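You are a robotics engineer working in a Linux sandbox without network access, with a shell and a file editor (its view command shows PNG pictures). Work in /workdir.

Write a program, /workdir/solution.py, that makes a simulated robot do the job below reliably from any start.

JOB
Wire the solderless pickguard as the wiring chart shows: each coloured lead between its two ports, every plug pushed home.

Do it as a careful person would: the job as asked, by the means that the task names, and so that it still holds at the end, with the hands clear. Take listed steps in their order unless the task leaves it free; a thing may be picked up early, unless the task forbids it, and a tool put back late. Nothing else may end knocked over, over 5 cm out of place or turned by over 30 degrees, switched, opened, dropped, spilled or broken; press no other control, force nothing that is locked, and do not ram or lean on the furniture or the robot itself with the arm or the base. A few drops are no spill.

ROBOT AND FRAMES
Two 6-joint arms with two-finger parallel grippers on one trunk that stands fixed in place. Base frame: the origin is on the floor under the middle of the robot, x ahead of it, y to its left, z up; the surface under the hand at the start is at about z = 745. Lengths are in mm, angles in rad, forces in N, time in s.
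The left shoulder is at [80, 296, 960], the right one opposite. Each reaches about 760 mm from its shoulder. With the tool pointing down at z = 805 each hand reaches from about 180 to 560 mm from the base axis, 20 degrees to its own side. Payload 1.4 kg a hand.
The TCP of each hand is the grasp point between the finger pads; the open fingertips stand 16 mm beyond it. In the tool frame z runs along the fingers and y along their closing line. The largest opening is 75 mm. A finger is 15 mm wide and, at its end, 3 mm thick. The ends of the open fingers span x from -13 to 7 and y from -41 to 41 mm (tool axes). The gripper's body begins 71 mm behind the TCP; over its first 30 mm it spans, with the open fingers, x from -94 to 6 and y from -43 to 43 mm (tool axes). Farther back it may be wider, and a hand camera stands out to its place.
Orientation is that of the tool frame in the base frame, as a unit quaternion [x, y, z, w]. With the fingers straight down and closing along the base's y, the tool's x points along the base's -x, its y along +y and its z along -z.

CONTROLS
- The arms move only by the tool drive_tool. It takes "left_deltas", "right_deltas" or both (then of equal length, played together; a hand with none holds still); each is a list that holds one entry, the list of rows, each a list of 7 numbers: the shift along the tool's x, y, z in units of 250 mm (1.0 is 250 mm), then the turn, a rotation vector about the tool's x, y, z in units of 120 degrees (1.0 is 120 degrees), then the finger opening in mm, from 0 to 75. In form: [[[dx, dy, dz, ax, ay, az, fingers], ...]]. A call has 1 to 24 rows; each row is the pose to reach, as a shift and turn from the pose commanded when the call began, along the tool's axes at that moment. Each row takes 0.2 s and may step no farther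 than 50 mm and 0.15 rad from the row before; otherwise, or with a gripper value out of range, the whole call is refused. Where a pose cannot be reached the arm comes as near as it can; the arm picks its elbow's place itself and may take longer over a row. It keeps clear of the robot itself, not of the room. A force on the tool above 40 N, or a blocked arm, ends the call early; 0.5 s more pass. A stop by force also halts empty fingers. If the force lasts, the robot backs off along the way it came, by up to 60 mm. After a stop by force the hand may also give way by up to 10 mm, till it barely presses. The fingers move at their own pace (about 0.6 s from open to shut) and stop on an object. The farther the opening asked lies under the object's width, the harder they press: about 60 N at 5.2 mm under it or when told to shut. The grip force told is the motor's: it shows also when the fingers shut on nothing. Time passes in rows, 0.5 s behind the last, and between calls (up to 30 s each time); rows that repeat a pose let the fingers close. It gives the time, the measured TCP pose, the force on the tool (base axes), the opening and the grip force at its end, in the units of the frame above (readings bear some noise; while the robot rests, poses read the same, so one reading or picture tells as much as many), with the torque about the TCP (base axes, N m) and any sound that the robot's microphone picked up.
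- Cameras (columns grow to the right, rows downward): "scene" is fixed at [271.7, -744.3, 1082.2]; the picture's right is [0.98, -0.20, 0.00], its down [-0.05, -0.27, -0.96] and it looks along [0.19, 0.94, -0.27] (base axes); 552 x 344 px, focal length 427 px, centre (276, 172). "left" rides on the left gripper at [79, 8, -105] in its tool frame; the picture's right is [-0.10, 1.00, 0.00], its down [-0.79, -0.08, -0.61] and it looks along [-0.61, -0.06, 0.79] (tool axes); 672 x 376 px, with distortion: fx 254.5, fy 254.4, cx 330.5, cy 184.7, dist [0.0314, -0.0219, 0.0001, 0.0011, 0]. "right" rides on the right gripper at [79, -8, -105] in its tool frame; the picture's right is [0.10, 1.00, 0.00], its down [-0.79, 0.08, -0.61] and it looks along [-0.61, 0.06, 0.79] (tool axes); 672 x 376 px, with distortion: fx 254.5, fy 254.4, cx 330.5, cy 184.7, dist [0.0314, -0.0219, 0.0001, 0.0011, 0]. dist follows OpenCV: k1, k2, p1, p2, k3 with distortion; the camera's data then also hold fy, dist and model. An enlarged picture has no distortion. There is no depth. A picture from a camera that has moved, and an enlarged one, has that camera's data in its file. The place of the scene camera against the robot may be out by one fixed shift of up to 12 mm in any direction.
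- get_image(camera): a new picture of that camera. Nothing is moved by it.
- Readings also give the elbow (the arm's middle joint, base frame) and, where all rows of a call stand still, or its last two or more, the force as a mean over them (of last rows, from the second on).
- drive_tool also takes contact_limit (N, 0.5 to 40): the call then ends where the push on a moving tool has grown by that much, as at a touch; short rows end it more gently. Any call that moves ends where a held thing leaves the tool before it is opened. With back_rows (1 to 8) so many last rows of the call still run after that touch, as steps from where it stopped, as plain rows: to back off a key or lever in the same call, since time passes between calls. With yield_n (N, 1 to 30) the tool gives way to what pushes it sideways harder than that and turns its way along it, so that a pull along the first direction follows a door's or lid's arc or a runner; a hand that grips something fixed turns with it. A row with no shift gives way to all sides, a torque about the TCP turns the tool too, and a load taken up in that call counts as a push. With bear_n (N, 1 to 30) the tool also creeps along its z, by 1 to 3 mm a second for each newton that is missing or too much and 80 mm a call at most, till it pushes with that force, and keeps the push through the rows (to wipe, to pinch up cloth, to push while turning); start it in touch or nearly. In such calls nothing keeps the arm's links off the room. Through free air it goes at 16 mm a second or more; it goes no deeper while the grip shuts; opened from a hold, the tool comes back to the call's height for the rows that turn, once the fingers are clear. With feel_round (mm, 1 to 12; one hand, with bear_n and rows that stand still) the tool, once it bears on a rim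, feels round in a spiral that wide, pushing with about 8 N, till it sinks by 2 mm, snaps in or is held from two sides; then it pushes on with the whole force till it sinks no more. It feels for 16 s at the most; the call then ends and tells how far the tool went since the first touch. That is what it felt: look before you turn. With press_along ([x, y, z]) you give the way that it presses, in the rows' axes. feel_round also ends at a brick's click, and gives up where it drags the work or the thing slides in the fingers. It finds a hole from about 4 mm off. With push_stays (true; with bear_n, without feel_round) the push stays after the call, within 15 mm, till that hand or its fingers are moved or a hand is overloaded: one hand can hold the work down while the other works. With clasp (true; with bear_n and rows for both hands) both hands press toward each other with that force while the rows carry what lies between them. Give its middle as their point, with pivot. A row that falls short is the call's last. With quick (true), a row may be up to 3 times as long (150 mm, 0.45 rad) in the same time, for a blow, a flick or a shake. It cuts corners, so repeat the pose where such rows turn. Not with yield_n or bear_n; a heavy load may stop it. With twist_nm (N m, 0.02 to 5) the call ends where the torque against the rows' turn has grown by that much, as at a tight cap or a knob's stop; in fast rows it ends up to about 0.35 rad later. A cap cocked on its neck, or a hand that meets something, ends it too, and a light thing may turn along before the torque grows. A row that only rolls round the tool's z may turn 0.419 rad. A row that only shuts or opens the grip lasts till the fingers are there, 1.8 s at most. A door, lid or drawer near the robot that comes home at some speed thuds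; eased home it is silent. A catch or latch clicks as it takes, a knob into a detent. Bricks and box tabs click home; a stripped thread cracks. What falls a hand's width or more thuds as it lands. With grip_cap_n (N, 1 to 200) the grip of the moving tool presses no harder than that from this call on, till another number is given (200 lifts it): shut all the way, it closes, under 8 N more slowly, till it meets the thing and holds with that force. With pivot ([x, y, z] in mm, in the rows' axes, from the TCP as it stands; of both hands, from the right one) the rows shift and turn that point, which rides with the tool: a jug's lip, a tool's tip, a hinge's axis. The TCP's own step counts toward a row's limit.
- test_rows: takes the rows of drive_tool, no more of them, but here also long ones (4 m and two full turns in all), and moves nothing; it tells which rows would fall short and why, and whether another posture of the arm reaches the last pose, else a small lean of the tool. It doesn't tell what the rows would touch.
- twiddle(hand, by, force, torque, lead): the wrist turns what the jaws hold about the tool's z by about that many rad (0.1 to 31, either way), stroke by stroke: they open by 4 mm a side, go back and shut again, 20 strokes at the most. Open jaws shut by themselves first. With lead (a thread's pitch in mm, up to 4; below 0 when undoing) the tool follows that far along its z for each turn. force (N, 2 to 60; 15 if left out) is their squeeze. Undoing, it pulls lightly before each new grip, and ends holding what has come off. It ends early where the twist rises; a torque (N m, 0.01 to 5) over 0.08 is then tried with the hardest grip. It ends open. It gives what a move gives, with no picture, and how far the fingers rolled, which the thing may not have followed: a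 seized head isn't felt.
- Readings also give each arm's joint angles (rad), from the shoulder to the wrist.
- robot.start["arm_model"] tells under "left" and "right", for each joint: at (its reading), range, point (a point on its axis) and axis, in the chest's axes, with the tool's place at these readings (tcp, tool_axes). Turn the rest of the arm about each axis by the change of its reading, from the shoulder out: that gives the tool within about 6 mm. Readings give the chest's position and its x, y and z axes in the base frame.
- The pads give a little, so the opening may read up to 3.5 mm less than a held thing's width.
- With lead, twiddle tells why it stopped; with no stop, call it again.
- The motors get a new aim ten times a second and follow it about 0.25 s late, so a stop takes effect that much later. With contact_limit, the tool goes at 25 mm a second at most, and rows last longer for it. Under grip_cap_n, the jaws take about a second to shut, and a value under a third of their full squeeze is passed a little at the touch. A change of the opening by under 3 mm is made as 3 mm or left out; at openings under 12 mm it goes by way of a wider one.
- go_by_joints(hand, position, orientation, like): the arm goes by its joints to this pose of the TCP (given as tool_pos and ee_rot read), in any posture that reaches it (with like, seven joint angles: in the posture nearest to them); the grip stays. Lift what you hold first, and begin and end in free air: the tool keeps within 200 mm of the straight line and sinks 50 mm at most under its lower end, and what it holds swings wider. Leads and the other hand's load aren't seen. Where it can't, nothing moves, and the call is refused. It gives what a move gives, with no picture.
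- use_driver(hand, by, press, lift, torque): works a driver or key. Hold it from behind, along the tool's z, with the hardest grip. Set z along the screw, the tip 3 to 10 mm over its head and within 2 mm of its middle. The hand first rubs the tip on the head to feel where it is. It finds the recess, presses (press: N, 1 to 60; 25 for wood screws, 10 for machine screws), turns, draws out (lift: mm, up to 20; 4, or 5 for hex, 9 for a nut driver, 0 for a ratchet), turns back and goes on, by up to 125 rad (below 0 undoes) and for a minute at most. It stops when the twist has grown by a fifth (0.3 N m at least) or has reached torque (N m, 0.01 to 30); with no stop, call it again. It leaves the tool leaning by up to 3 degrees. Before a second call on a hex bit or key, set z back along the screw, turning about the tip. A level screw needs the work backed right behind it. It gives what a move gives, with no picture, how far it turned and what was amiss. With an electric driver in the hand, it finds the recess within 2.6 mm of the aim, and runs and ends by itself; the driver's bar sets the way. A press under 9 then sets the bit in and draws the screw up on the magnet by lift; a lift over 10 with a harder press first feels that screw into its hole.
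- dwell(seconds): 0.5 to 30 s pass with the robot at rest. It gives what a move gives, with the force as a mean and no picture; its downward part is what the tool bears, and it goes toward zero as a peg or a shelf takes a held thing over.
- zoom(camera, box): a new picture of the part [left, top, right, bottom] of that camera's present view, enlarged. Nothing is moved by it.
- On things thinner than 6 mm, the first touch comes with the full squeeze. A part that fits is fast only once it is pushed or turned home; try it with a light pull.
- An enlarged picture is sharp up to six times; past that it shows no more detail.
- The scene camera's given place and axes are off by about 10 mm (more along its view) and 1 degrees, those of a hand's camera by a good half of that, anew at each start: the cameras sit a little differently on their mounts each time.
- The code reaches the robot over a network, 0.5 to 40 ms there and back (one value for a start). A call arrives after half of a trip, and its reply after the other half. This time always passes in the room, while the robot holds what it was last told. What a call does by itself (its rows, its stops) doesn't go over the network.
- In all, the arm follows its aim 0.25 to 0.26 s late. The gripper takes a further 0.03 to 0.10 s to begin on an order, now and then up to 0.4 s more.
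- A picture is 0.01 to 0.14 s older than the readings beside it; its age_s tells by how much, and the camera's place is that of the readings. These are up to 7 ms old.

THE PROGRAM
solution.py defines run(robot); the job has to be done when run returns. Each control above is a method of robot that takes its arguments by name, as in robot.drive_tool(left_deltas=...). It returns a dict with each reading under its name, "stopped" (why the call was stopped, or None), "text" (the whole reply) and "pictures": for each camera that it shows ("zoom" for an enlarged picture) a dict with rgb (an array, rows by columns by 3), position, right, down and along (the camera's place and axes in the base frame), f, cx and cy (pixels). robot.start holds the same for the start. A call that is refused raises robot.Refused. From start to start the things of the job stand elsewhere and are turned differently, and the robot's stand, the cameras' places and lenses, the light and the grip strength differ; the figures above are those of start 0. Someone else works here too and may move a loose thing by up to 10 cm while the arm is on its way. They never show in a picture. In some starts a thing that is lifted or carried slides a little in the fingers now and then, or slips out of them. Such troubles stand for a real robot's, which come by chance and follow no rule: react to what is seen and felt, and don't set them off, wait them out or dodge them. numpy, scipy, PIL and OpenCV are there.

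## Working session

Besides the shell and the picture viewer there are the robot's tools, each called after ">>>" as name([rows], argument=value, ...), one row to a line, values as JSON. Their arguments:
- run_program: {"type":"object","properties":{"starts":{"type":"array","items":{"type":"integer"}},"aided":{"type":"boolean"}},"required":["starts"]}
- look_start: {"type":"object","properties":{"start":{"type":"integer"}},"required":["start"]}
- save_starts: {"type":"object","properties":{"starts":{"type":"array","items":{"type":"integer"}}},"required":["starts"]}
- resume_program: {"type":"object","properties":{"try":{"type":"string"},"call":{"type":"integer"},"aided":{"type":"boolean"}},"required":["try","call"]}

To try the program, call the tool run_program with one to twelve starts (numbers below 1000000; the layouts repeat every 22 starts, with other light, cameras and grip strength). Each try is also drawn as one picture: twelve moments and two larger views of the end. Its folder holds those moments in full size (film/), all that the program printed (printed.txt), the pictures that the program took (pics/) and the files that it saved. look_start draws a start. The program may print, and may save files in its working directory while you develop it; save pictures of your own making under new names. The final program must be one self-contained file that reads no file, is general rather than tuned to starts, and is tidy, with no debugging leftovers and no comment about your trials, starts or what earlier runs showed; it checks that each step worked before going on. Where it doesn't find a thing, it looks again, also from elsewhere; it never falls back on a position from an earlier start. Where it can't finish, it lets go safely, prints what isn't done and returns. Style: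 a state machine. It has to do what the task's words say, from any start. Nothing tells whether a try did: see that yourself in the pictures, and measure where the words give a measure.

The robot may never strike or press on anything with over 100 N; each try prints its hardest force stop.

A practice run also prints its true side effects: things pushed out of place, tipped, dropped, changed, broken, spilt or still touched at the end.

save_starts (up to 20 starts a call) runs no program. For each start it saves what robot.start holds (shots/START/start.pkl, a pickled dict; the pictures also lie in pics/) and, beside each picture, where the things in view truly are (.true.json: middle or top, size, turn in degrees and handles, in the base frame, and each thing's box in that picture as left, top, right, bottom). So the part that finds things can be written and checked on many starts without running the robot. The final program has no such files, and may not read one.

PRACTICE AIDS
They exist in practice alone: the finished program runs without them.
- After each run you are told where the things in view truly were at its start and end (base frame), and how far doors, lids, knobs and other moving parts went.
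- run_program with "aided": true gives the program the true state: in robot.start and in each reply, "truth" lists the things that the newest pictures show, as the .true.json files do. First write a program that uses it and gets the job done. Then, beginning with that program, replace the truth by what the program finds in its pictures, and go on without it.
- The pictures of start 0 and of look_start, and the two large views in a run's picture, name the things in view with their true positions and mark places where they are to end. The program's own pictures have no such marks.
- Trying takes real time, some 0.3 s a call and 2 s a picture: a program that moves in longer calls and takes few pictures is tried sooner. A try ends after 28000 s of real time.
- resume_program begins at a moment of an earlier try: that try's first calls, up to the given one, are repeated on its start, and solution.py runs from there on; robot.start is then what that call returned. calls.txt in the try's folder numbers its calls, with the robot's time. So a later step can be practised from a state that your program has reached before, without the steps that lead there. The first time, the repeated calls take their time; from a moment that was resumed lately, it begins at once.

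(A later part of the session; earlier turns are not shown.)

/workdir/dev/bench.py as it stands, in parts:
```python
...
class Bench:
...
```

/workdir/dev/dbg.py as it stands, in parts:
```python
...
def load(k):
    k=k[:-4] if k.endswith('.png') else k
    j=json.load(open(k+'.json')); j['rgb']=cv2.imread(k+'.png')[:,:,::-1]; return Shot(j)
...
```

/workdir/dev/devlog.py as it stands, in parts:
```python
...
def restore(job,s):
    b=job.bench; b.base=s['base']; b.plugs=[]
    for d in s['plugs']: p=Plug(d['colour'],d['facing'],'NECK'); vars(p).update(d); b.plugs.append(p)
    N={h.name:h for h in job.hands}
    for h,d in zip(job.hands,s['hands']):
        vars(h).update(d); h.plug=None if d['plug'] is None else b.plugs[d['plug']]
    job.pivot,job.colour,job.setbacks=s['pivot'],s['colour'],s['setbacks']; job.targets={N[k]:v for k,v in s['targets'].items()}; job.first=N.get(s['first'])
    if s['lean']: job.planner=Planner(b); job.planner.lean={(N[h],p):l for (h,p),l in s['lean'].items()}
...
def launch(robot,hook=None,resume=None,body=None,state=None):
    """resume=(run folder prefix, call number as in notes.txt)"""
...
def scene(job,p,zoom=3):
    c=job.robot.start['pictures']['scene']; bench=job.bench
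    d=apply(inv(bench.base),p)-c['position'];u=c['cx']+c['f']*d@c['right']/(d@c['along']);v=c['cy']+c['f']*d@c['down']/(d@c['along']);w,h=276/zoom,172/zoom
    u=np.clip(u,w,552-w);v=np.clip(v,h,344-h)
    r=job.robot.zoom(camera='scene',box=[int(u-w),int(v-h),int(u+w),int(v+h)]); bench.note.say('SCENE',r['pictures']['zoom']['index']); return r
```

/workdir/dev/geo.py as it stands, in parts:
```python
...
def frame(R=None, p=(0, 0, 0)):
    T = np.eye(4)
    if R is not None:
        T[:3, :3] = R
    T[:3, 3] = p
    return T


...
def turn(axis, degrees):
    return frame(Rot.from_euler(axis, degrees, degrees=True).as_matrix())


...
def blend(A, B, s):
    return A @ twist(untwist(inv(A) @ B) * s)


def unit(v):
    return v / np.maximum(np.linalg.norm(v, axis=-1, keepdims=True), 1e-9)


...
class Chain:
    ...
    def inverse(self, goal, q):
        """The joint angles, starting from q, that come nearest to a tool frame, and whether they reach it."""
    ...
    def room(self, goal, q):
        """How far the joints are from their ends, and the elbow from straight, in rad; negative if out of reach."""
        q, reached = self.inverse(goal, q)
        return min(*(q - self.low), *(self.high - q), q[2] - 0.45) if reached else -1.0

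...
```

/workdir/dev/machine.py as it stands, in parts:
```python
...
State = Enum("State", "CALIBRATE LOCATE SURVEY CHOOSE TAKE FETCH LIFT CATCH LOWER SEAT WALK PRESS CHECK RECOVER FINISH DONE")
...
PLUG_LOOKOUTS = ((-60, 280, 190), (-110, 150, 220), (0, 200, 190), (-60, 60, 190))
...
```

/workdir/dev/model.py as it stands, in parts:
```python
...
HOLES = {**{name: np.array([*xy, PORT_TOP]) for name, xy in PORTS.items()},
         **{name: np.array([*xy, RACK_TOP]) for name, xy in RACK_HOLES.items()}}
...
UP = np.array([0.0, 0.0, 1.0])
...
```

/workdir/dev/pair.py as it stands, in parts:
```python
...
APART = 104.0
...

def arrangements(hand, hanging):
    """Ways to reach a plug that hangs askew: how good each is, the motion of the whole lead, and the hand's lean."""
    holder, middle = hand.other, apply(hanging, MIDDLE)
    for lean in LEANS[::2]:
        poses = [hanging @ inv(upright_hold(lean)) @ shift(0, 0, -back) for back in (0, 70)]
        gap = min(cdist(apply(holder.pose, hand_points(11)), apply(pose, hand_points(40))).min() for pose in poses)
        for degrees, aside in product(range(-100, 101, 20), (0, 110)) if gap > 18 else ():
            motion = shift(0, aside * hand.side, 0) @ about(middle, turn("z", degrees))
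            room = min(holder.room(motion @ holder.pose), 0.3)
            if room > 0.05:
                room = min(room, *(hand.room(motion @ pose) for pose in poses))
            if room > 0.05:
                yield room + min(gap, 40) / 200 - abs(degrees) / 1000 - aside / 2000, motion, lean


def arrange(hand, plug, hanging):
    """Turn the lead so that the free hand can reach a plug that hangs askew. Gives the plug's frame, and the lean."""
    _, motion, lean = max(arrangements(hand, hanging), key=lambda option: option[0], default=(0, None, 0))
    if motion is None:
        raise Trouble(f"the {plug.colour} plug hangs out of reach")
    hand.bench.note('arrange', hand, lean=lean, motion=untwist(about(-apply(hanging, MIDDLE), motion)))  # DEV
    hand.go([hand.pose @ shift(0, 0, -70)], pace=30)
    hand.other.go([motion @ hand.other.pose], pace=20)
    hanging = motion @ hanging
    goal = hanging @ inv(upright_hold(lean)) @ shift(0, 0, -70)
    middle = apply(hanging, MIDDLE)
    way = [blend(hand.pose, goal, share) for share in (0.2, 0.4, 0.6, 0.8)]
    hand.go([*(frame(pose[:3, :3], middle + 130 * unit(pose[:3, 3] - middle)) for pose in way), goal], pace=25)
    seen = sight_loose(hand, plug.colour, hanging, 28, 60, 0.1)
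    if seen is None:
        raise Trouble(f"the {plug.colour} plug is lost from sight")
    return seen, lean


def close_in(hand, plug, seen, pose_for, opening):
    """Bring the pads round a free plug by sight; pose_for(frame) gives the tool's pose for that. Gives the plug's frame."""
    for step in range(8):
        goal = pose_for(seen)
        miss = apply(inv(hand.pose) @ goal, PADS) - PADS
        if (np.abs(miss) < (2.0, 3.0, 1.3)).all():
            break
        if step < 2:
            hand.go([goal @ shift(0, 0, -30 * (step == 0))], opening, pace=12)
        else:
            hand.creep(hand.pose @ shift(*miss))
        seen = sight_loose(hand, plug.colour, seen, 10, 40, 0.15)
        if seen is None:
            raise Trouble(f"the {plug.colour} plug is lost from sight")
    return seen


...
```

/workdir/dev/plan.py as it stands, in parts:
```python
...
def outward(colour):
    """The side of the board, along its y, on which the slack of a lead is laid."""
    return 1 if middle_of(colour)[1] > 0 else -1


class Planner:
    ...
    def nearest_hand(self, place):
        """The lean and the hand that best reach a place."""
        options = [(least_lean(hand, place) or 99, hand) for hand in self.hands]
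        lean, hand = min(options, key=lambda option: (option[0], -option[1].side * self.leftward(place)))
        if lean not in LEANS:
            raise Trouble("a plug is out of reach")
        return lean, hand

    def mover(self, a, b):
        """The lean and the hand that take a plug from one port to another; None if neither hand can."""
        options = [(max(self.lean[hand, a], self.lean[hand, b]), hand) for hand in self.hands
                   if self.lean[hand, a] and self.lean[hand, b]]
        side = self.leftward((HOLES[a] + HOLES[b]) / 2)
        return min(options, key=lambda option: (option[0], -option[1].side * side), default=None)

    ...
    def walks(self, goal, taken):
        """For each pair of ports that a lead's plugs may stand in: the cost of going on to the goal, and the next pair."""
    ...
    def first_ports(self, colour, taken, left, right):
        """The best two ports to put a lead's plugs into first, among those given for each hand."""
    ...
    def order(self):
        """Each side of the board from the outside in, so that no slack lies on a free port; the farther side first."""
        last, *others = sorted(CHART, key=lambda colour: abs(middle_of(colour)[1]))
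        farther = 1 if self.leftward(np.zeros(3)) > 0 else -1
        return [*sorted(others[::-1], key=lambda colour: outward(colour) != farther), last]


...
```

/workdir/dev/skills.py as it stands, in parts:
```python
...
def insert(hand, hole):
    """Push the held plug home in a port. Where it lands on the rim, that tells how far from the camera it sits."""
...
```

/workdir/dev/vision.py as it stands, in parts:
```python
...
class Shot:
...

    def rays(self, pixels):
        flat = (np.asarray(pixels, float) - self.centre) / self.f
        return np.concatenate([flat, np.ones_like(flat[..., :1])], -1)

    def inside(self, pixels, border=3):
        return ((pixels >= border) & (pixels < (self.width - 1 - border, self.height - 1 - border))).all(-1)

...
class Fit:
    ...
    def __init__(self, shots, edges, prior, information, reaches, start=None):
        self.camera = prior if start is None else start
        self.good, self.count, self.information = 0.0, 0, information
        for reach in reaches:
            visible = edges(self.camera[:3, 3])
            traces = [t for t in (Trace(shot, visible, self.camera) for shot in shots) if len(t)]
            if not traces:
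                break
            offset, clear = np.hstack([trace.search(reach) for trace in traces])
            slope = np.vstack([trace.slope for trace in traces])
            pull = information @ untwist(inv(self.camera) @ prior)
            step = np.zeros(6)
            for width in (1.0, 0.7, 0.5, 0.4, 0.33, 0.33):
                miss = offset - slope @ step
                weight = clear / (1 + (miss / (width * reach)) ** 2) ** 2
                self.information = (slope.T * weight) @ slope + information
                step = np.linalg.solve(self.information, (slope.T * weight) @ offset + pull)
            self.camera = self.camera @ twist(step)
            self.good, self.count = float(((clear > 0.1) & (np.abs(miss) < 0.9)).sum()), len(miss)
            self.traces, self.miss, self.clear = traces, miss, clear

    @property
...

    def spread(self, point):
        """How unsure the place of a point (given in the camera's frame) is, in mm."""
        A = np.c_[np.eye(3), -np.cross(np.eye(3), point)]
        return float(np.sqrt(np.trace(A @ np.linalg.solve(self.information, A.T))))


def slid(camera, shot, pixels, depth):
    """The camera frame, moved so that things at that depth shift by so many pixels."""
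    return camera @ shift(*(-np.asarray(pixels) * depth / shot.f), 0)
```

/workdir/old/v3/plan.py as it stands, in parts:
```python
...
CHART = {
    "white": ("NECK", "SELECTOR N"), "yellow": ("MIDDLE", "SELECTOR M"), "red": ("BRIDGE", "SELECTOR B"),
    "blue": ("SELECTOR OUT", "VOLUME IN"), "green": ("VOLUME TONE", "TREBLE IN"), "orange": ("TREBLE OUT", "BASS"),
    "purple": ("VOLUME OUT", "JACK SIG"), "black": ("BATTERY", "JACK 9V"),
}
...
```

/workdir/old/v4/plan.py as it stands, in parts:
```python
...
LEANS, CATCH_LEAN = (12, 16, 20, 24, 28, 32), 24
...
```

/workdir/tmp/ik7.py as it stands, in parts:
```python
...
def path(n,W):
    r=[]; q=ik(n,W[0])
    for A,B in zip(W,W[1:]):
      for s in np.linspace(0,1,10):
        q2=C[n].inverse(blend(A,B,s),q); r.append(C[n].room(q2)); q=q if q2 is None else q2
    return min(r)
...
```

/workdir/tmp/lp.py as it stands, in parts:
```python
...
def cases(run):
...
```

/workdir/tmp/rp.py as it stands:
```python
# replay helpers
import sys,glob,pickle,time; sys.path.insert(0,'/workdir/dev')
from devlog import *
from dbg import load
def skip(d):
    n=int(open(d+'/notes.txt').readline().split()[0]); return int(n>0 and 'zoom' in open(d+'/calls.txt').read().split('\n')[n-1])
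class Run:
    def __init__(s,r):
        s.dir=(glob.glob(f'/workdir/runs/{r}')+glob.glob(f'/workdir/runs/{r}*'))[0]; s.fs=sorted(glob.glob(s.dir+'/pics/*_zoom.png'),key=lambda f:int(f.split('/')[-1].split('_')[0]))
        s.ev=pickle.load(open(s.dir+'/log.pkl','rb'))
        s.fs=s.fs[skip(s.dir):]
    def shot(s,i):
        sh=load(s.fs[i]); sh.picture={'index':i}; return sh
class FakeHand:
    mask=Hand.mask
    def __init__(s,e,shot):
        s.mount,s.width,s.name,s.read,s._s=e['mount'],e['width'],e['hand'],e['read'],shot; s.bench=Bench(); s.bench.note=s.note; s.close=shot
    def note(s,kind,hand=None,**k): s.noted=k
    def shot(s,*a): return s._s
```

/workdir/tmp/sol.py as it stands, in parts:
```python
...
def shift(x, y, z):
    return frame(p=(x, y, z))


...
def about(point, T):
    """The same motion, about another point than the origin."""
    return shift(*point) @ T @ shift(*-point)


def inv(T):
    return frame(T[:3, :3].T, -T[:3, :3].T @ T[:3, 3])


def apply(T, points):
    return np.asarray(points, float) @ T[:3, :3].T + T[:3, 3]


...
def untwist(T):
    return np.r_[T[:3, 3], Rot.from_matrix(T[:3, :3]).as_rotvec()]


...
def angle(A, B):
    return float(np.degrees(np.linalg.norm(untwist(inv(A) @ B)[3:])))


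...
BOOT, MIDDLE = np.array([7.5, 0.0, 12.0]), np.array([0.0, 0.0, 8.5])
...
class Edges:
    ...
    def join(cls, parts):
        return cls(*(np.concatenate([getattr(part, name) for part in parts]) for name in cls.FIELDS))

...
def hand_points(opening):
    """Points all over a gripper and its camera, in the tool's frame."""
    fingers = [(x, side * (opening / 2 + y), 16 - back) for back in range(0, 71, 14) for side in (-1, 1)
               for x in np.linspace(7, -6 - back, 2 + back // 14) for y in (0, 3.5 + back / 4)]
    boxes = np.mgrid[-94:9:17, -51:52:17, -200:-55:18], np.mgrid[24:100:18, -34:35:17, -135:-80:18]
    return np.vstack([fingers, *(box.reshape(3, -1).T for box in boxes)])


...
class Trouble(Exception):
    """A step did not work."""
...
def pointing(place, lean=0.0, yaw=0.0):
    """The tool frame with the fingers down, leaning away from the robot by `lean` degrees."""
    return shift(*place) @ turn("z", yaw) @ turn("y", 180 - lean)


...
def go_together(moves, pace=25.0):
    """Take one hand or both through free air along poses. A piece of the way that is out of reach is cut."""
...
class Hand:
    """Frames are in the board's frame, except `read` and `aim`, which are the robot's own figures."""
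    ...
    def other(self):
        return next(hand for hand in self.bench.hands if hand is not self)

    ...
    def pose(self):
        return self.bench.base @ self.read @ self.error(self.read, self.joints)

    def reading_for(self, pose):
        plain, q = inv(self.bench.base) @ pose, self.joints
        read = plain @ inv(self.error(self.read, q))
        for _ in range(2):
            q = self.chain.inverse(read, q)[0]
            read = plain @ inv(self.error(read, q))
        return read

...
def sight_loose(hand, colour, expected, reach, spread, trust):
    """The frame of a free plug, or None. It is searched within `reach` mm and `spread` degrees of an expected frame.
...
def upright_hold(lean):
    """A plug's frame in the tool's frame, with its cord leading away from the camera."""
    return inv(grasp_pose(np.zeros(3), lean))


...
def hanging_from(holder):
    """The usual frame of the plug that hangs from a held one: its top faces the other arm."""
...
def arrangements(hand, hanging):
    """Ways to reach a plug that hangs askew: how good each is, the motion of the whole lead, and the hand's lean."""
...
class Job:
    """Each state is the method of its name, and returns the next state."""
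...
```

```bash
cd /workdir; cat > tmp/lint.py <<'EOF'
import ast,sys,builtins,symtable,re
src=open(sys.argv[1]).read(); tree=ast.parse(src); st=symtable.symtable(src,'s','exec')
top={s.get_name() for s in st.get_symbols() if s.is_assigned() or s.is_imported() or s.is_namespace()}
used=set()
def walk(t):
    for s in t.get_symbols():
        if s.is_referenced() and (s.is_global() or t is st):
            used.add(s.get_name())
            if s.get_name() not in top and not hasattr(builtins,s.get_name()): print('undefined',s.get_name(),t.get_name())
        if t.get_type()=='function' and s.is_local() and not s.is_referenced() and not s.get_name().startswith(('_','.')) and not any(s.get_name() in c.get_identifiers() for c in t.get_children()): print('unused local',s.get_name(),t.get_name())
    for c in t.get_children(): walk(c)
walk(st); print('unused top',top-used)
names=[n.name for n in tree.body if isinstance(n,(ast.FunctionDef,ast.ClassDef))]; print('dups',{n for n in names if names.count(n)>1})
attrs=[n.attr for n in ast.walk(tree) if isinstance(n,ast.Attribute) and isinstance(n.ctx,ast.Load)]
print('unused attrs',{n.attr for n in ast.walk(tree) if isinstance(n,ast.Attribute) and isinstance(n.ctx,ast.Store)}-set(attrs))
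print('unused methods',{f.name for c in tree.body if isinstance(c,ast.ClassDef) for f in c.body if isinstance(f,ast.FunctionDef) and not f.name.startswith('__')}-set(attrs))
print('long',[(i+1,len(l)) for i,l in enumerate(src.split('\n')) if len(l)>130])
EOF
python tmp/lint.py tmp/sol.py
cat > tmp/ar.py <<'EOF'
from lp import *
import pickle
R=Run('024_start6'); snaps=pickle.load(open(R.dir+'/snaps.pkl','rb'))
class Rb: start=pickle.load(open('/workdir/shots/0/start.pkl','rb'))
for e,s,w,col in cases('024_start6'):
    if col!='red': continue
    job=Job(Rb); n=min(k for k in snaps if k>=e['n']); restore(job,pickle.loads(snaps[n])[0]); job.bench.note=lambda *a,**k:None
    hand=job.hands[e['hand']=='right']; hand.white=w; hand.shot=lambda *a:s
    usual=hanging_from(hand.other); t=time.time()
    seen=sight_loose(hand,col,usual,34,180,.05)
    if seen is None: print(e['n'],None); continue
    B=inv(job.bench.base); print(e['n'],'angle',angle(seen,usual),'off',(B@seen-B@usual)[:3,3],'x',(B@seen)[:3,0],'z',(B@seen)[:3,2],'%.1f'%(time.time()-t)); t=time.time()
    o=sorted(arrangements(hand,seen),key=lambda o:-o[0]); print('   ',len(o),'%.1fs'%(time.time()-t),[(round(a,2),np.round(untwist(about(-apply(seen,MIDDLE),m))[[1,5]]*(1,57.3)),l) for a,m,l in o[:4]])
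    for lean in (12,20,28):
        poses = [seen @ inv(upright_hold(lean)) @ shift(0, 0, -back) for back in (0, 70)]
        print('    gap',lean,[round(cdist(apply(hand.other.pose, hand_points(11)), apply(pose, hand_points(40))).min()) for pose in poses],(B@poses[0])[:3,2])
EOF
cd tmp; python ar.py
```

```text
unused local name genexpr
unused local colour box
unused local step box
unused local opening hand_points
unused local side loose_plug
unused local image slopes
unused local self sample
unused local start rows_through
unused local aim rows_through
unused local trouble go_together
unused local back creep
unused local eye lambda
unused local information fit_board
unused local u board_candidates
unused local v board_candidates
unused local camera white_of
unused local inside read_racks
unused local hand read_racks
unused local rows read_racks
unused local corners sight_held
unused local k genexpr
unused local gx feature_maps
unused local gy feature_maps
unused local turns sight_loose
unused local self walks
unused local taken walks
unused local self ports_for
unused local limit ports_for
unused local left first_ports
unused local right first_ports
unused local staying choose_ports
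unused local lean calibrate
unused local x locate
unused local y locate
unused local z locate
unused local x survey
unused local y survey
unused local z survey
unused top {'run'}
dups set()
unused attrs {'clear', 'miss', 'traces'}
unused methods {'rays', 'locate', 'spread', 'check', 'survey', 'seat', 'catch', 'press', 'choose', 'recover', 'fetch', 'lift', 'finish', 'walk'}
long [(521, 131), (900, 134), (991, 131)]
194 angle 83.95273936790917 off [ -4.99 -10.58   1.78] x [-0.91  0.18  0.38] z [ 0.03 -0.87  0.49] 3.3
    5 1.3s [(0.48, array([  0., -20.]), 12), (0.48, array([  0., -20.]), 20), (0.48, array([  0., -20.]), 28), (np.float64(0.39), array([-110.,  -20.]), 12)]
    gap 12 [60, 102] [-0.22  0.89 -0.4 ]
    gap 20 [75, 115] [-0.34  0.88 -0.33]
    gap 28 [90, 118] [-0.45  0.85 -0.26]
203 angle 83.4249442764526 off [ -5.35 -11.36   1.66] x [-0.91  0.2   0.38] z [ 0.02 -0.87  0.49] 2.9
    5 1.3s [(0.48, array([  0., -20.]), 12), (0.48, array([  0., -20.]), 20), (0.48, array([  0., -20.]), 28), (np.float64(0.42), array([-110.,  -20.]), 12)]
    gap 12 [59, 101] [-0.2   0.89 -0.4 ]
    gap 20 [74, 116] [-0.33  0.89 -0.33]
    gap 28 [89, 119] [-0.44  0.86 -0.26]
212 angle 88.85613038256429 off [-3.19 -7.89  2.78] x [-0.89  0.22  0.4 ] z [ 0.1  -0.76  0.64] 2.9
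    0 1.4s []
    gap 12 [57, 90] [-0.28  0.79 -0.55]
    gap 20 [63, 95] [-0.4   0.79 -0.47]
    gap 28 [66, 100] [-0.51  0.77 -0.38]
221 angle 83.59577628556146 off [ -3.27 -11.36   1.63] x [-0.91  0.19  0.37] z [ 0.02 -0.87  0.49] 2.9
    5 1.3s [(0.48, array([  0., -20.]), 12), (0.48, array([  0., -20.]), 20), (0.48, array([  0., -20.]), 28), (np.float64(0.41), array([-110.,  -20.]), 12)]
    gap 12 [60, 102] [-0.2   0.89 -0.4 ]
    gap 20 [75, 116] [-0.33  0.89 -0.33]
    gap 28 [91, 119] [-0.44  0.86 -0.26]
230 angle 83.66928402509548 off [ -4.07 -10.1    1.1 ] x [-0.91  0.19  0.37] z [ 0.01 -0.87  0.49] 3.2
    5 1.5s [(0.48, array([  0., -20.]), 12), (0.48, array([  0., -20.]), 20), (0.48, array([  0., -20.]), 28), (np.float64(0.42), array([-110.,  -20.]), 12)]
    gap 12 [59, 101] [-0.2   0.89 -0.4 ]
    gap 20 [74, 115] [-0.32  0.89 -0.33]
    gap 28 [90, 118] [-0.44  0.86 -0.26]
239 angle 88.27679741494346 off [-2.82 -6.63  2.72] x [-0.89  0.22  0.41] z [ 0.1  -0.76  0.64] 3.2
    0 1.7s []
    gap 12 [58, 89] [-0.28  0.79 -0.54]
    gap 20 [62, 94] [-0.4   0.79 -0.46]
    gap 28 [65, 100] [-0.51  0.78 -0.37]
```

```bash
cd /workdir/tmp; cat > ar2.py <<'EOF'
from lp import *
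import pickle
R=Run('024_start6'); snaps=pickle.load(open(R.dir+'/snaps.pkl','rb'))
class Rb: start=pickle.load(open('/workdir/shots/0/start.pkl','rb'))
for e,s,w,col in cases('024_start6'):
    if e['n'] not in(194,212): continue
    job=Job(Rb); n=min(k for k in snaps if k>=e['n']); restore(job,pickle.loads(snaps[n])[0]); job.bench.note=lambda *a,**k:None
    hand=job.hands[e['hand']=='right']; hand.white=w; hand.shot=lambda *a:s; holder=hand.other
    usual=hanging_from(hand.other); seen=sight_loose(hand,col,usual,34,180,.05); middle=apply(seen,MIDDLE)
    print(e['n'],holder.joints,hand.joints)
    for d in [(0,0,0),(0,-110,0),(0,80,0),(-70,0,0),(50,0,0),(0,0,-100),(-70,0,-100),(0,-110,-100),(50,0,-100),(0,0,-180)]:
        out=[]
        for deg in range(-70,21,10):
            m=shift(*d)@about(middle,turn('z',deg)); a=holder.room(m@holder.pose); b=min(hand.room(m@seen@inv(upright_hold(20))@shift(0,0,-k)) for k in(0,70))
            out.append('%5.2f/%5.2f'%(a,b))
        print('%-16s'%(d,),' '.join(out))
    m=about(middle,turn('z',-20)); print(hand.chain.inverse(hand.reading_for(m@seen@inv(upright_hold(20))),hand.joints))
EOF
python ar2.py
```

```text
194 [ 0.17 -0.14  1.27  0.58  1.38  1.33] [ 0.7  -0.01  2.1  -0.71  1.29  0.05]
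(0, 0, 0)        -1.00/ 0.69 -1.00/ 0.76 -1.00/ 0.78 -0.01/ 0.74  0.40/ 0.65  0.61/ 0.46  0.74/-1.00  0.73/-1.00  0.67/-1.00  0.60/-1.00
(0, -110, 0)     -1.00/ 1.05 -1.00/ 0.98 -1.00/ 0.85  0.01/ 0.69  0.35/ 0.46  0.53/ 0.09  0.64/-1.00  0.65/-1.00  0.58/-1.00  0.49/-1.00
(0, 80, 0)       -1.00/-0.10 -1.00/ 0.22 -1.00/ 0.31 -1.00/ 0.30  0.19/ 0.17  0.51/-1.00  0.69/-1.00  0.81/-1.00  0.75/-1.00  0.68/-1.00
(-70, 0, 0)      -1.00/ 0.88 -1.00/ 0.96  0.17/ 1.00  0.52/ 0.92  0.69/ 0.78  0.84/ 0.60  0.78/ 0.32  0.72/-1.00  0.64/-1.00  0.55/-1.00
(50, 0, 0)       -1.00/ 0.47 -1.00/ 0.54 -1.00/ 0.54 -1.00/ 0.47 -1.00/ 0.29  0.33/-1.00  0.53/-1.00  0.65/-1.00  0.68/-1.00  0.62/-1.00
(0, 0, -100)     -1.00/ 1.15  0.09/ 1.07  0.37/ 0.97  0.52/ 0.86  0.69/ 0.71  0.86/ 0.51  0.79/ 0.19  0.73/-1.00  0.67/-1.00  0.60/-1.00
(-70, 0, -100)   -1.00/ 1.09  0.26/ 1.06  0.37/ 1.03  0.52/ 0.92  0.69/ 0.79  0.85/ 0.60  0.78/ 0.33  0.72/-1.00  0.64/-1.00  0.55/-1.00
(0, -110, -100)  -1.00/ 0.95  0.39/ 0.94  0.61/ 0.85  0.79/ 0.69  0.82/ 0.46  0.76/ 0.09  0.70/-1.00  0.65/-1.00  0.58/-1.00  0.49/-1.00
(50, 0, -100)    -1.00/ 0.99 -1.00/ 1.03  0.26/ 0.94  0.52/ 0.82  0.69/ 0.67  0.86/ 0.45  0.79/ 0.10  0.74/-1.00  0.68/-1.00  0.62/-1.00
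(0, 0, -180)     -1.00/ 1.00  0.25/ 0.94  0.37/ 0.94  0.52/ 0.86  0.69/ 0.72  0.86/ 0.51  0.79/ 0.19  0.73/-1.00  0.67/-1.00  0.60/-1.00
(array([ 0.63,  0.48,  0.91,  0.74,  0.7 , -1.43]), True)
212 [ 0.17 -0.13  1.26  0.58  1.38  1.33] [ 0.69  0.01  2.09 -0.71  1.28  0.07]
(0, 0, 0)        -1.00/ 0.12 -1.00/ 0.20 -1.00/ 0.16 -0.06/-0.10  0.39/-1.00  0.59/-1.00  0.72/-1.00  0.73/-1.00  0.67/-1.00  0.60/-1.00
(0, -110, 0)     -1.00/ 0.69 -1.00/ 0.64 -1.00/ 0.53 -0.04/ 0.32  0.35/-1.00  0.52/-1.00  0.63/-1.00  0.65/-1.00  0.58/-1.00  0.50/-1.00
(0, 80, 0)       -1.00/-1.00 -1.00/-1.00 -1.00/-1.00 -1.00/-1.00  0.16/-1.00  0.49/-1.00  0.67/-1.00  0.79/-1.00  0.74/-1.00  0.68/-1.00
(-70, 0, 0)      -1.00/ 0.50 -1.00/ 0.57  0.13/ 0.58  0.50/ 0.54  0.68/ 0.36  0.82/-1.00  0.78/-1.00  0.72/-1.00  0.65/-1.00  0.56/-1.00
(50, 0, 0)       -1.00/-1.00 -1.00/-1.00 -1.00/-1.00 -1.00/-1.00 -1.00/-1.00  0.31/-1.00  0.52/-1.00  0.64/-1.00  0.68/-1.00  0.62/-1.00
(0, 0, -100)     -1.00/ 0.87  0.03/ 0.90  0.36/ 0.89  0.51/ 0.83  0.68/ 0.65  0.85/ 0.36  0.79/-1.00  0.73/-1.00  0.67/-1.00  0.60/-1.00
(-70, 0, -100)   -1.00/ 1.08  0.24/ 1.12  0.36/ 1.08  0.50/ 0.93  0.68/ 0.74  0.85/ 0.50  0.78/ 0.18  0.72/-1.00  0.65/-1.00  0.56/-1.00
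(0, -110, -100)  -1.00/ 1.10  0.40/ 1.01  0.60/ 0.84  0.78/ 0.63  0.82/ 0.34  0.76/-1.00  0.70/-1.00  0.65/-1.00  0.58/-1.00  0.50/-1.00
(50, 0, -100)    -1.00/ 0.66 -1.00/ 0.68  0.25/ 0.64  0.51/ 0.53  0.68/ 0.31  0.86/-1.00  0.79/-1.00  0.73/-1.00  0.68/-1.00  0.62/-1.00
(0, 0, -180)     -1.00/ 1.16  0.24/ 1.14  0.36/ 1.01  0.51/ 0.85  0.68/ 0.65  0.85/ 0.39  0.79/ 0.04  0.73/-1.00  0.67/-1.00  0.60/-1.00
(array([ 0.63,  0.64,  0.56,  1.2 ,  0.7 , -1.52]), False)
```

```bash
cd /workdir/dev; python - <<'EOF'
s=open('pair.py').read()
a=s.index("def arrangements"); b=s.index("def close_in")
s=s[:a]+'''def arrangements(hand, hanging):
    """Ways to reach a plug that hangs askew: how good each is, the shift and the turn of the whole lead, and the lean."""
    holder, middle = hand.other, apply(hanging, MIDDLE)
    steps = shift(-50, 40 * hand.side, -90), shift(0, 110 * hand.side, -90)
    for lean in LEANS[::2]:
        poses = [hanging @ inv(upright_hold(lean)) @ shift(0, 0, -back) for back in (0, 70)]
        gap = min(cdist(apply(holder.pose, hand_points(11)), apply(pose, hand_points(40))).min() for pose in poses)
        for step, degrees in product(steps, range(-105, 106, 15)) if gap > 18 else ():
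            motion = step @ about(middle, turn("z", degrees))
            room = min(holder.room(motion @ holder.pose), 0.5)
            if room > 0.05:
                room = min(room, *(hand.room(motion @ pose) for pose in poses))
            if room > 0.05:
                yield room + min(gap, 40) / 100 - abs(degrees) / 1000 - abs(lean - 20) / 100, step, motion, lean


def arrange(hand, plug, hanging):
    """Turn the lead so that the free hand can reach a plug that hangs askew. Gives the plug's frame, and the lean."""
    options = list(arrangements(hand, hanging))
    if not options:
        raise Trouble(f"the {plug.colour} plug hangs out of reach")
    _, step, motion, lean = max(options, key=lambda option: option[0])
    hand.bench.note('arrange', hand, lean=lean, motion=untwist(about(-apply(hanging, MIDDLE), motion)))  # DEV
    go_together({hand.other: [motion @ hand.other.pose], hand: [step @ hand.pose @ shift(0, 0, -40)]}, pace=20)
    hanging = motion @ hanging
    middle, goal = apply(hanging, MIDDLE), hanging @ inv(upright_hold(lean)) @ shift(0, 0, -70)
    way = [blend(hand.pose, goal, share) for share in (0.2, 0.4, 0.6, 0.8)]
    hand.go([*(frame(pose[:3, :3], middle + 110 * unit(pose[:3, 3] - middle)) for pose in way), goal], pace=25)
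    seen = sight_loose(hand, plug.colour, hanging, 28, 60, 0.1)
    if seen is None:
        raise Trouble(f"the {plug.colour} plug is lost from sight")
    return seen, lean


'''+s[b:]
open('pair.py','w').write(s)
s=open('vision.py').read()
a=s.index("    def rays("); b=s.index("    def inside")
s=s[:a]+s[b:]
a=s.index("    def spread("); b=s.index("def slid")
s=s[:a].rstrip('\n')+'\n\n\n'+s[b:]
s=s.replace("            self.traces, self.miss, self.clear = traces, miss, clear\n","            self.traces, self.miss, self.clear = traces, miss, clear  # DEV\n")
s=s.replace("self.good, self.count, self.information = 0.0, 0, information","self.good, self.count = 0.0, 0")
s=s.replace("""                self.information = (slope.T * weight) @ slope + information
                step = np.linalg.solve(self.information, (slope.T * weight) @ offset + pull)
""","""                step = np.linalg.solve((slope.T * weight) @ slope + information, (slope.T * weight) @ offset + pull)
""")
open('vision.py','w').write(s)
EOF
cd ..; cat > tmp/pl2.py <<'EOF'
import sys,pickle,time; sys.path.insert(0,'/workdir/dev')
import plan
from machine import *
class Rb: start=pickle.load(open('shots/0/start.pkl','rb'))
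for x,y in ((420,45),(470,-5),(470,45),(470,-105),(420,-105),(370,45),(470,-55),(370,-55),(370,-5),(420,95),(470,95),(370,95),(370,-105)):
    b=Bench(); b.base=inv(shift(x,y,739)); b.hands=[Hand(Rb,n,b) for n in('left','right')]
    P=Planner(b); o=P.order(); print(x,y,o,[round(h.room(pointing((-45,190*h.side,220),5)),2) for h in b.hands],[round(P.nearest_hand(np.array([-75,yy,51]))[1].room(pointing((-75,yy,170),15)),2) for yy in(40,-90)],'look',[[round(h.room(pointing((a,c*h.side,z),12)),2) for a,c,z in PLUG_LOOKOUTS] for h in b.hands])
    taken=frozenset();out=[]
    for col in o:
        s=col+' '
        p=P.first_ports(col,taken,*map(P.ports_for,b.hands))
        s+='/'.join(f'{a}@{P.lean[h,a]}' for h,a in zip(b.hands,p))
        final=set(p)==set(CHART[col]); k=next(i for i,h in enumerate(b.hands) if (h.side==outward(col))!=final); h2=b.hands[1-k]
        for sw in np.radians((0,20,40)):
            rm=[h2.room(shift(*(HOLES[p[k]]+(-APART*np.sin(sw),APART*h2.side*np.cos(sw),z)))@turn('x',-t*h2.side)@inv(upright_hold(P.lean[h2,p[1-k]]))) for z,t in((80,26),(50,32))]
            if min(rm)>.08: break
        rm+=[b.hands[k].room(shift(*(HOLES[p[k]]+75*UP))@turn('x',12*h2.side)@inv(upright_hold(P.lean[b.hands[k],p[k]])))]
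        if min(rm)<0.05 or sw: s+=f' [WAIT {np.degrees(sw):.0f} {np.round(rm,2)}]'
        while set(p)!=set(CHART[col]):
            n=P.walks(CHART[col],taken)[p][1]; k=int(n[0]==p[0]); l,h=P.mover(p[k],n[k]); s+=f' [{p[k]}>{n[k]} {h.name[0]}{l}]'; p=n
            if set(p)==set(CHART[col]): s+=' detour %.2f'%h.room(shift(*(HOLES[p[1-k]]+(0,100*outward(col),50)))@inv(upright_hold(l)))
        out.append(s); taken|=set(CHART[col])
    print('    ','\n     '.join(x for x in out if '[' in x or 'NONE' in x))
EOF
python tmp/pl2.py | sed 's/np.float64//g'
```

```text
420 45 ['white', 'yellow', 'red', 'black', 'orange', 'purple', 'green', 'blue'] [(0.34), (0.29)] [(0.65), (0.6)] look [[(0.61), (0.48), (0.56), (0.53)], [(0.61), (0.44), (0.51), (0.41)]]
     white SELECTOR N@12/SELECTOR B@12 [SELECTOR B>NECK l12] detour 0.84
470 -5 ['black', 'orange', 'purple', 'green', 'white', 'yellow', 'red', 'blue'] [(0.23), (0.24)] [(0.53), (0.62)] look [[(0.57), (0.45), (0.44), (0.4)], [(0.57), (0.45), (0.45), (0.41)]]
     black TREBLE IN@16/JACK 9V@12 [TREBLE IN>BATTERY r12] detour 0.64
470 45 ['white', 'yellow', 'red', 'black', 'orange', 'purple', 'green', 'blue'] [(0.26), (0.2)] [(0.61), (0.55)] look [[(0.57), (0.47), (0.47), (0.47)], [(0.56), (0.42), (0.4), (0.31)]]
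     white SELECTOR N@12/SELECTOR OUT@16 [SELECTOR OUT>NECK l12] detour 0.77
     yellow SELECTOR M@12/VOLUME IN@12 [VOLUME IN>MIDDLE l12] detour 0.76
     black TREBLE IN@12/JACK 9V@12 [TREBLE IN>BATTERY r16] detour 0.73
470 -105 ['black', 'orange', 'purple', 'green', 'white', 'yellow', 'red', 'blue'] [(0.1), (0.27)] [(0.58), (0.71)] look [[(0.54), (0.34), (0.31), (0.02)], [(0.56), (0.49), (0.48), (0.53)]]
     black SELECTOR M@12/BRIDGE@12 [SELECTOR M>JACK 9V r12] [BRIDGE>BATTERY r12] detour 0.65
     orange SELECTOR M@12/VOLUME TONE@12 [SELECTOR M>BASS r12] [VOLUME TONE>TREBLE OUT r12] detour 0.85
     purple SELECTOR B@16/VOLUME OUT@12 [SELECTOR B>JACK SIG r12] detour 0.74
     green SELECTOR OUT@20/TREBLE IN@12 [SELECTOR OUT>VOLUME TONE r12] detour 0.81
420 -105 ['black', 'orange', 'purple', 'green', 'white', 'yellow', 'red', 'blue'] [(0.23), (0.35)] [(0.63), (0.73)] look [[(0.58), (0.39), (0.44), (0.26)], [(0.6), (0.49), (0.56), (0.58)]]
     black NECK@12/BRIDGE@12 [NECK>JACK 9V r12] [BRIDGE>BATTERY r12] detour 0.76
     orange VOLUME TONE@24/BASS@12 [VOLUME TONE>TREBLE OUT r12] detour 0.80
     purple VOLUME IN@24/JACK SIG@12 [VOLUME IN>VOLUME OUT r12] detour 0.76
370 45 ['white', 'yellow', 'red', 'black', 'orange', 'purple', 'green', 'blue'] [(0.37), (0.35)] [(0.67), (0.63)] look [[(0.61), (0.45), (0.6), (0.56)], [(0.61), (0.44), (0.56), (0.46)]]
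     
470 -55 ['black', 'orange', 'purple', 'green', 'white', 'yellow', 'red', 'blue'] [(0.19), (0.26)] [(0.49), (0.67)] look [[(0.56), (0.41), (0.39), (0.28)], [(0.57), (0.48), (0.47), (0.48)]]
     black SELECTOR B@12/BRIDGE@12 [SELECTOR B>JACK 9V r12] [BRIDGE>BATTERY r12] detour 0.65
     orange VOLUME TONE@20/BASS@12 [VOLUME TONE>TREBLE OUT r12] detour 0.85
     purple VOLUME TONE@20/JACK SIG@12 [VOLUME TONE>VOLUME OUT r12] detour 0.65
370 -55 ['black', 'orange', 'purple', 'green', 'white', 'yellow', 'red', 'blue'] [(0.34), (0.37)] [(0.59), (0.71)] look [[(0.61), (0.43), (0.56), (0.45)], [(0.61), (0.45), (0.6), (0.57)]]
     black BRIDGE@12/JACK 9V@12 [BRIDGE>BATTERY r12] detour 0.83
370 -5 ['black', 'orange', 'purple', 'green', 'white', 'yellow', 'red', 'blue'] [(0.36), (0.37)] [(0.62), (0.68)] look [[(0.61), (0.45), (0.59), (0.51)], [(0.61), (0.45), (0.59), (0.52)]]
     black BRIDGE@12/JACK 9V@12 [BRIDGE>BATTERY r12] detour 0.82
420 95 ['white', 'yellow', 'red', 'black', 'orange', 'purple', 'green', 'blue'] [(0.35), (0.25)] [(0.7), (0.54)] look [[(0.6), (0.49), (0.56), (0.57)], [(0.59), (0.4), (0.45), (0.29)]]
     white SELECTOR N@12/SELECTOR OUT@16 [SELECTOR OUT>NECK l12] detour 0.84
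     yellow SELECTOR M@12/VOLUME IN@12 [VOLUME IN>MIDDLE l12] detour 0.84
470 95 ['white', 'yellow', 'red', 'black', 'orange', 'purple', 'green', 'blue'] [(0.27), (0.12)] [(0.66), (0.47)] look [[(0.56), (0.49), (0.48), (0.52)], [(0.54), (0.36), (0.33), (0.12)]]
     white MIDDLE@12/VOLUME TONE@12 [VOLUME TONE>SELECTOR N l12] [MIDDLE>NECK l12] detour 0.78
     yellow SELECTOR M@12/VOLUME TONE@12 [VOLUME TONE>MIDDLE l12] detour 0.77
     red SELECTOR B@12/VOLUME TONE@12 [VOLUME TONE>BRIDGE l12] detour 0.77
370 95 ['white', 'yellow', 'red', 'black', 'orange', 'purple', 'green', 'blue'] [(0.38), (0.31)] [(0.71), (0.58)] look [[(0.61), (0.45), (0.61), (0.59)], [(0.6), (0.41), (0.52), (0.37)]]
     white SELECTOR N@12/SELECTOR OUT@12 [SELECTOR OUT>NECK l12] detour 0.85
370 -105 ['black', 'orange', 'purple', 'green', 'white', 'yellow', 'red', 'blue'] [(0.3), (0.38)] [(0.65), (0.73)] look [[(0.6), (0.4), (0.51), (0.35)], [(0.61), (0.45), (0.61), (0.59)]]
     black BRIDGE@24/JACK 9V@12 [BRIDGE>BATTERY r12] detour 0.83
     orange VOLUME TONE@12/BASS@12 [VOLUME TONE>TREBLE OUT r12] detour 0.62
```

```bash
cd /workdir; cat > solution.py <<'EOF'
import sys; sys.path.insert(0,'/workdir/dev')
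from devlog import *
def hook(kind,job,state):
    if kind=='trouble':
        scene(job,(0,0,200),1.0)
        if sum(job.setbacks.values())>=3: raise StopIteration
    elif state is State.CHOOSE:
        x,y=inv(job.bench.base)[:2,3]
        o=['purple'] if x<395 else ['red']
        job.planner.order=lambda: o
    elif state in (State.LOWER,State.LIFT): scene(job,(0,0,200),1.0)
def run(robot): launch(robot,hook)
EOF
```

```text
(no output)
```

>>> run_program(starts=[6,13])

```text
start 6: the program ran to its end; ended at 180 s after 119 calls; force stops 0; side effects: lm red lead a is still touched; lm red lead b is still touched; picture: runs/027_start6/film.png
truly, at the start (base frame, mm): white lead middle [420.0, 326.0, 759.0]; white plug middle [340.0, 326.0, 758.0], turned 0.0 degrees; white plug middle [500.0, 326.0, 758.0], turned 180.0 degrees; yellow lead middle [420.0, 250.0, 759.0]; yellow plug middle [340.0, 250.0, 758.0], turned 0.0 degrees; yellow plug middle [500.0, 250.0, 758.0], turned 180.0 degrees; red lead middle [420.0, 377.0, 760.0]; red plug middle [350.0, 395.0, 745.0], turned -165.0 degrees; red plug middle [500.0, 364.0, 759.0], turned 180.0 degrees; blue lead middle [420.0, 288.0, 759.0]; blue plug middle [340.0, 288.0, 758.0], turned 0.0 degrees; blue plug middle [500.0, 288.0, 758.0], turned 180.0 degrees; green lead middle [420.0, -236.0, 759.0]; green plug middle [340.0, -236.0, 758.0], turned 0.0 degrees; green plug middle [500.0, -236.0, 758.0], turned 180.0 degrees; orange lead middle [420.0, -160.0, 759.0]
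truly, at the end (base frame, mm): white lead middle [420.0, 326.0, 759.0]; white plug middle [340.0, 326.0, 758.0], turned 0.0 degrees; white plug middle [500.0, 326.0, 758.0], turned 180.0 degrees; yellow lead middle [420.0, 250.0, 759.0]; yellow plug middle [340.0, 250.0, 758.0], turned 0.0 degrees; yellow plug middle [500.0, 250.0, 758.0], turned 180.0 degrees; red lead middle [395.0, 120.0, 1123.0]; red plug middle [374.0, 147.0, 1057.0], turned 116.0 degrees; red plug middle [439.0, 101.0, 1178.0], turned -148.0 degrees; blue lead middle [420.0, 288.0, 759.0]; blue plug middle [340.0, 288.0, 758.0], turned 0.0 degrees; blue plug middle [500.0, 288.0, 758.0], turned 180.0 degrees; green lead middle [420.0, -236.0, 759.0]; green plug middle [340.0, -236.0, 758.0], turned 0.0 degrees; green plug middle [500.0, -236.0, 758.0], turned 180.0 degrees; orange lead middle [420.0, -160.0, 759.0]
the red plug is not in rack -80 +319
CATCH: the red plug is lost from sight
CATCH: the fingers did not close on the red plug
CATCH: the red plug hangs out of reach
CATCH: the fingers did not close on the red plug

start 13: the program ran to its end; ended at 132 s after 84 calls; force stops 0; side effects: lm purple lead a is still touched; picture: runs/027_start13/film.png
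truly, at the start (base frame, mm): white lead middle [370.0, 326.0, 759.0]; white plug middle [290.0, 326.0, 758.0], turned 0.0 degrees; white plug middle [450.0, 326.0, 758.0], turned 180.0 degrees; yellow lead middle [370.0, 250.0, 759.0]; yellow plug middle [290.0, 250.0, 758.0], turned 0.0 degrees; yellow plug middle [450.0, 250.0, 758.0], turned 180.0 degrees; red lead middle [370.0, 364.0, 759.0]; red plug middle [290.0, 364.0, 758.0], turned 0.0 degrees; red plug middle [450.0, 364.0, 758.0], turned 180.0 degrees; blue lead middle [370.0, 288.0, 759.0]; blue plug middle [290.0, 288.0, 758.0], turned 0.0 degrees; blue plug middle [450.0, 288.0, 758.0], turned 180.0 degrees; green lead middle [370.0, -236.0, 759.0]; green plug middle [290.0, -236.0, 758.0], turned 0.0 degrees; green plug middle [450.0, -236.0, 758.0], turned 180.0 degrees; orange lead middle [370.0, -160.0, 759.0]
truly, at the end (base frame, mm): white lead middle [370.0, 326.0, 759.0]; white plug middle [290.0, 326.0, 758.0], turned 0.0 degrees; white plug middle [450.0, 326.0, 758.0], turned 180.0 degrees; yellow lead middle [370.0, 250.0, 759.0]; yellow plug middle [290.0, 250.0, 758.0], turned 0.0 degrees; yellow plug middle [450.0, 250.0, 758.0], turned 180.0 degrees; red lead middle [370.0, 364.0, 759.0]; red plug middle [290.0, 364.0, 758.0], turned 0.0 degrees; red plug middle [450.0, 364.0, 758.0], turned 180.0 degrees; blue lead middle [370.0, 288.0, 759.0]; blue plug middle [290.0, 288.0, 758.0], turned 0.0 degrees; blue plug middle [450.0, 288.0, 758.0], turned 180.0 degrees; green lead middle [370.0, -236.0, 759.0]; green plug middle [290.0, -236.0, 758.0], turned 0.0 degrees; green plug middle [450.0, -236.0, 758.0], turned 180.0 degrees; orange lead middle [370.0, -160.0, 759.0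]
the purple plug is not in rack -80 -319
the purple plug is not in rack +80 -319
CATCH: the purple plug hangs out of reach
CATCH: the purple plug hangs out of reach
CATCH: the purple plug hangs out of reach
CATCH: the purple plug hangs out of reach
```

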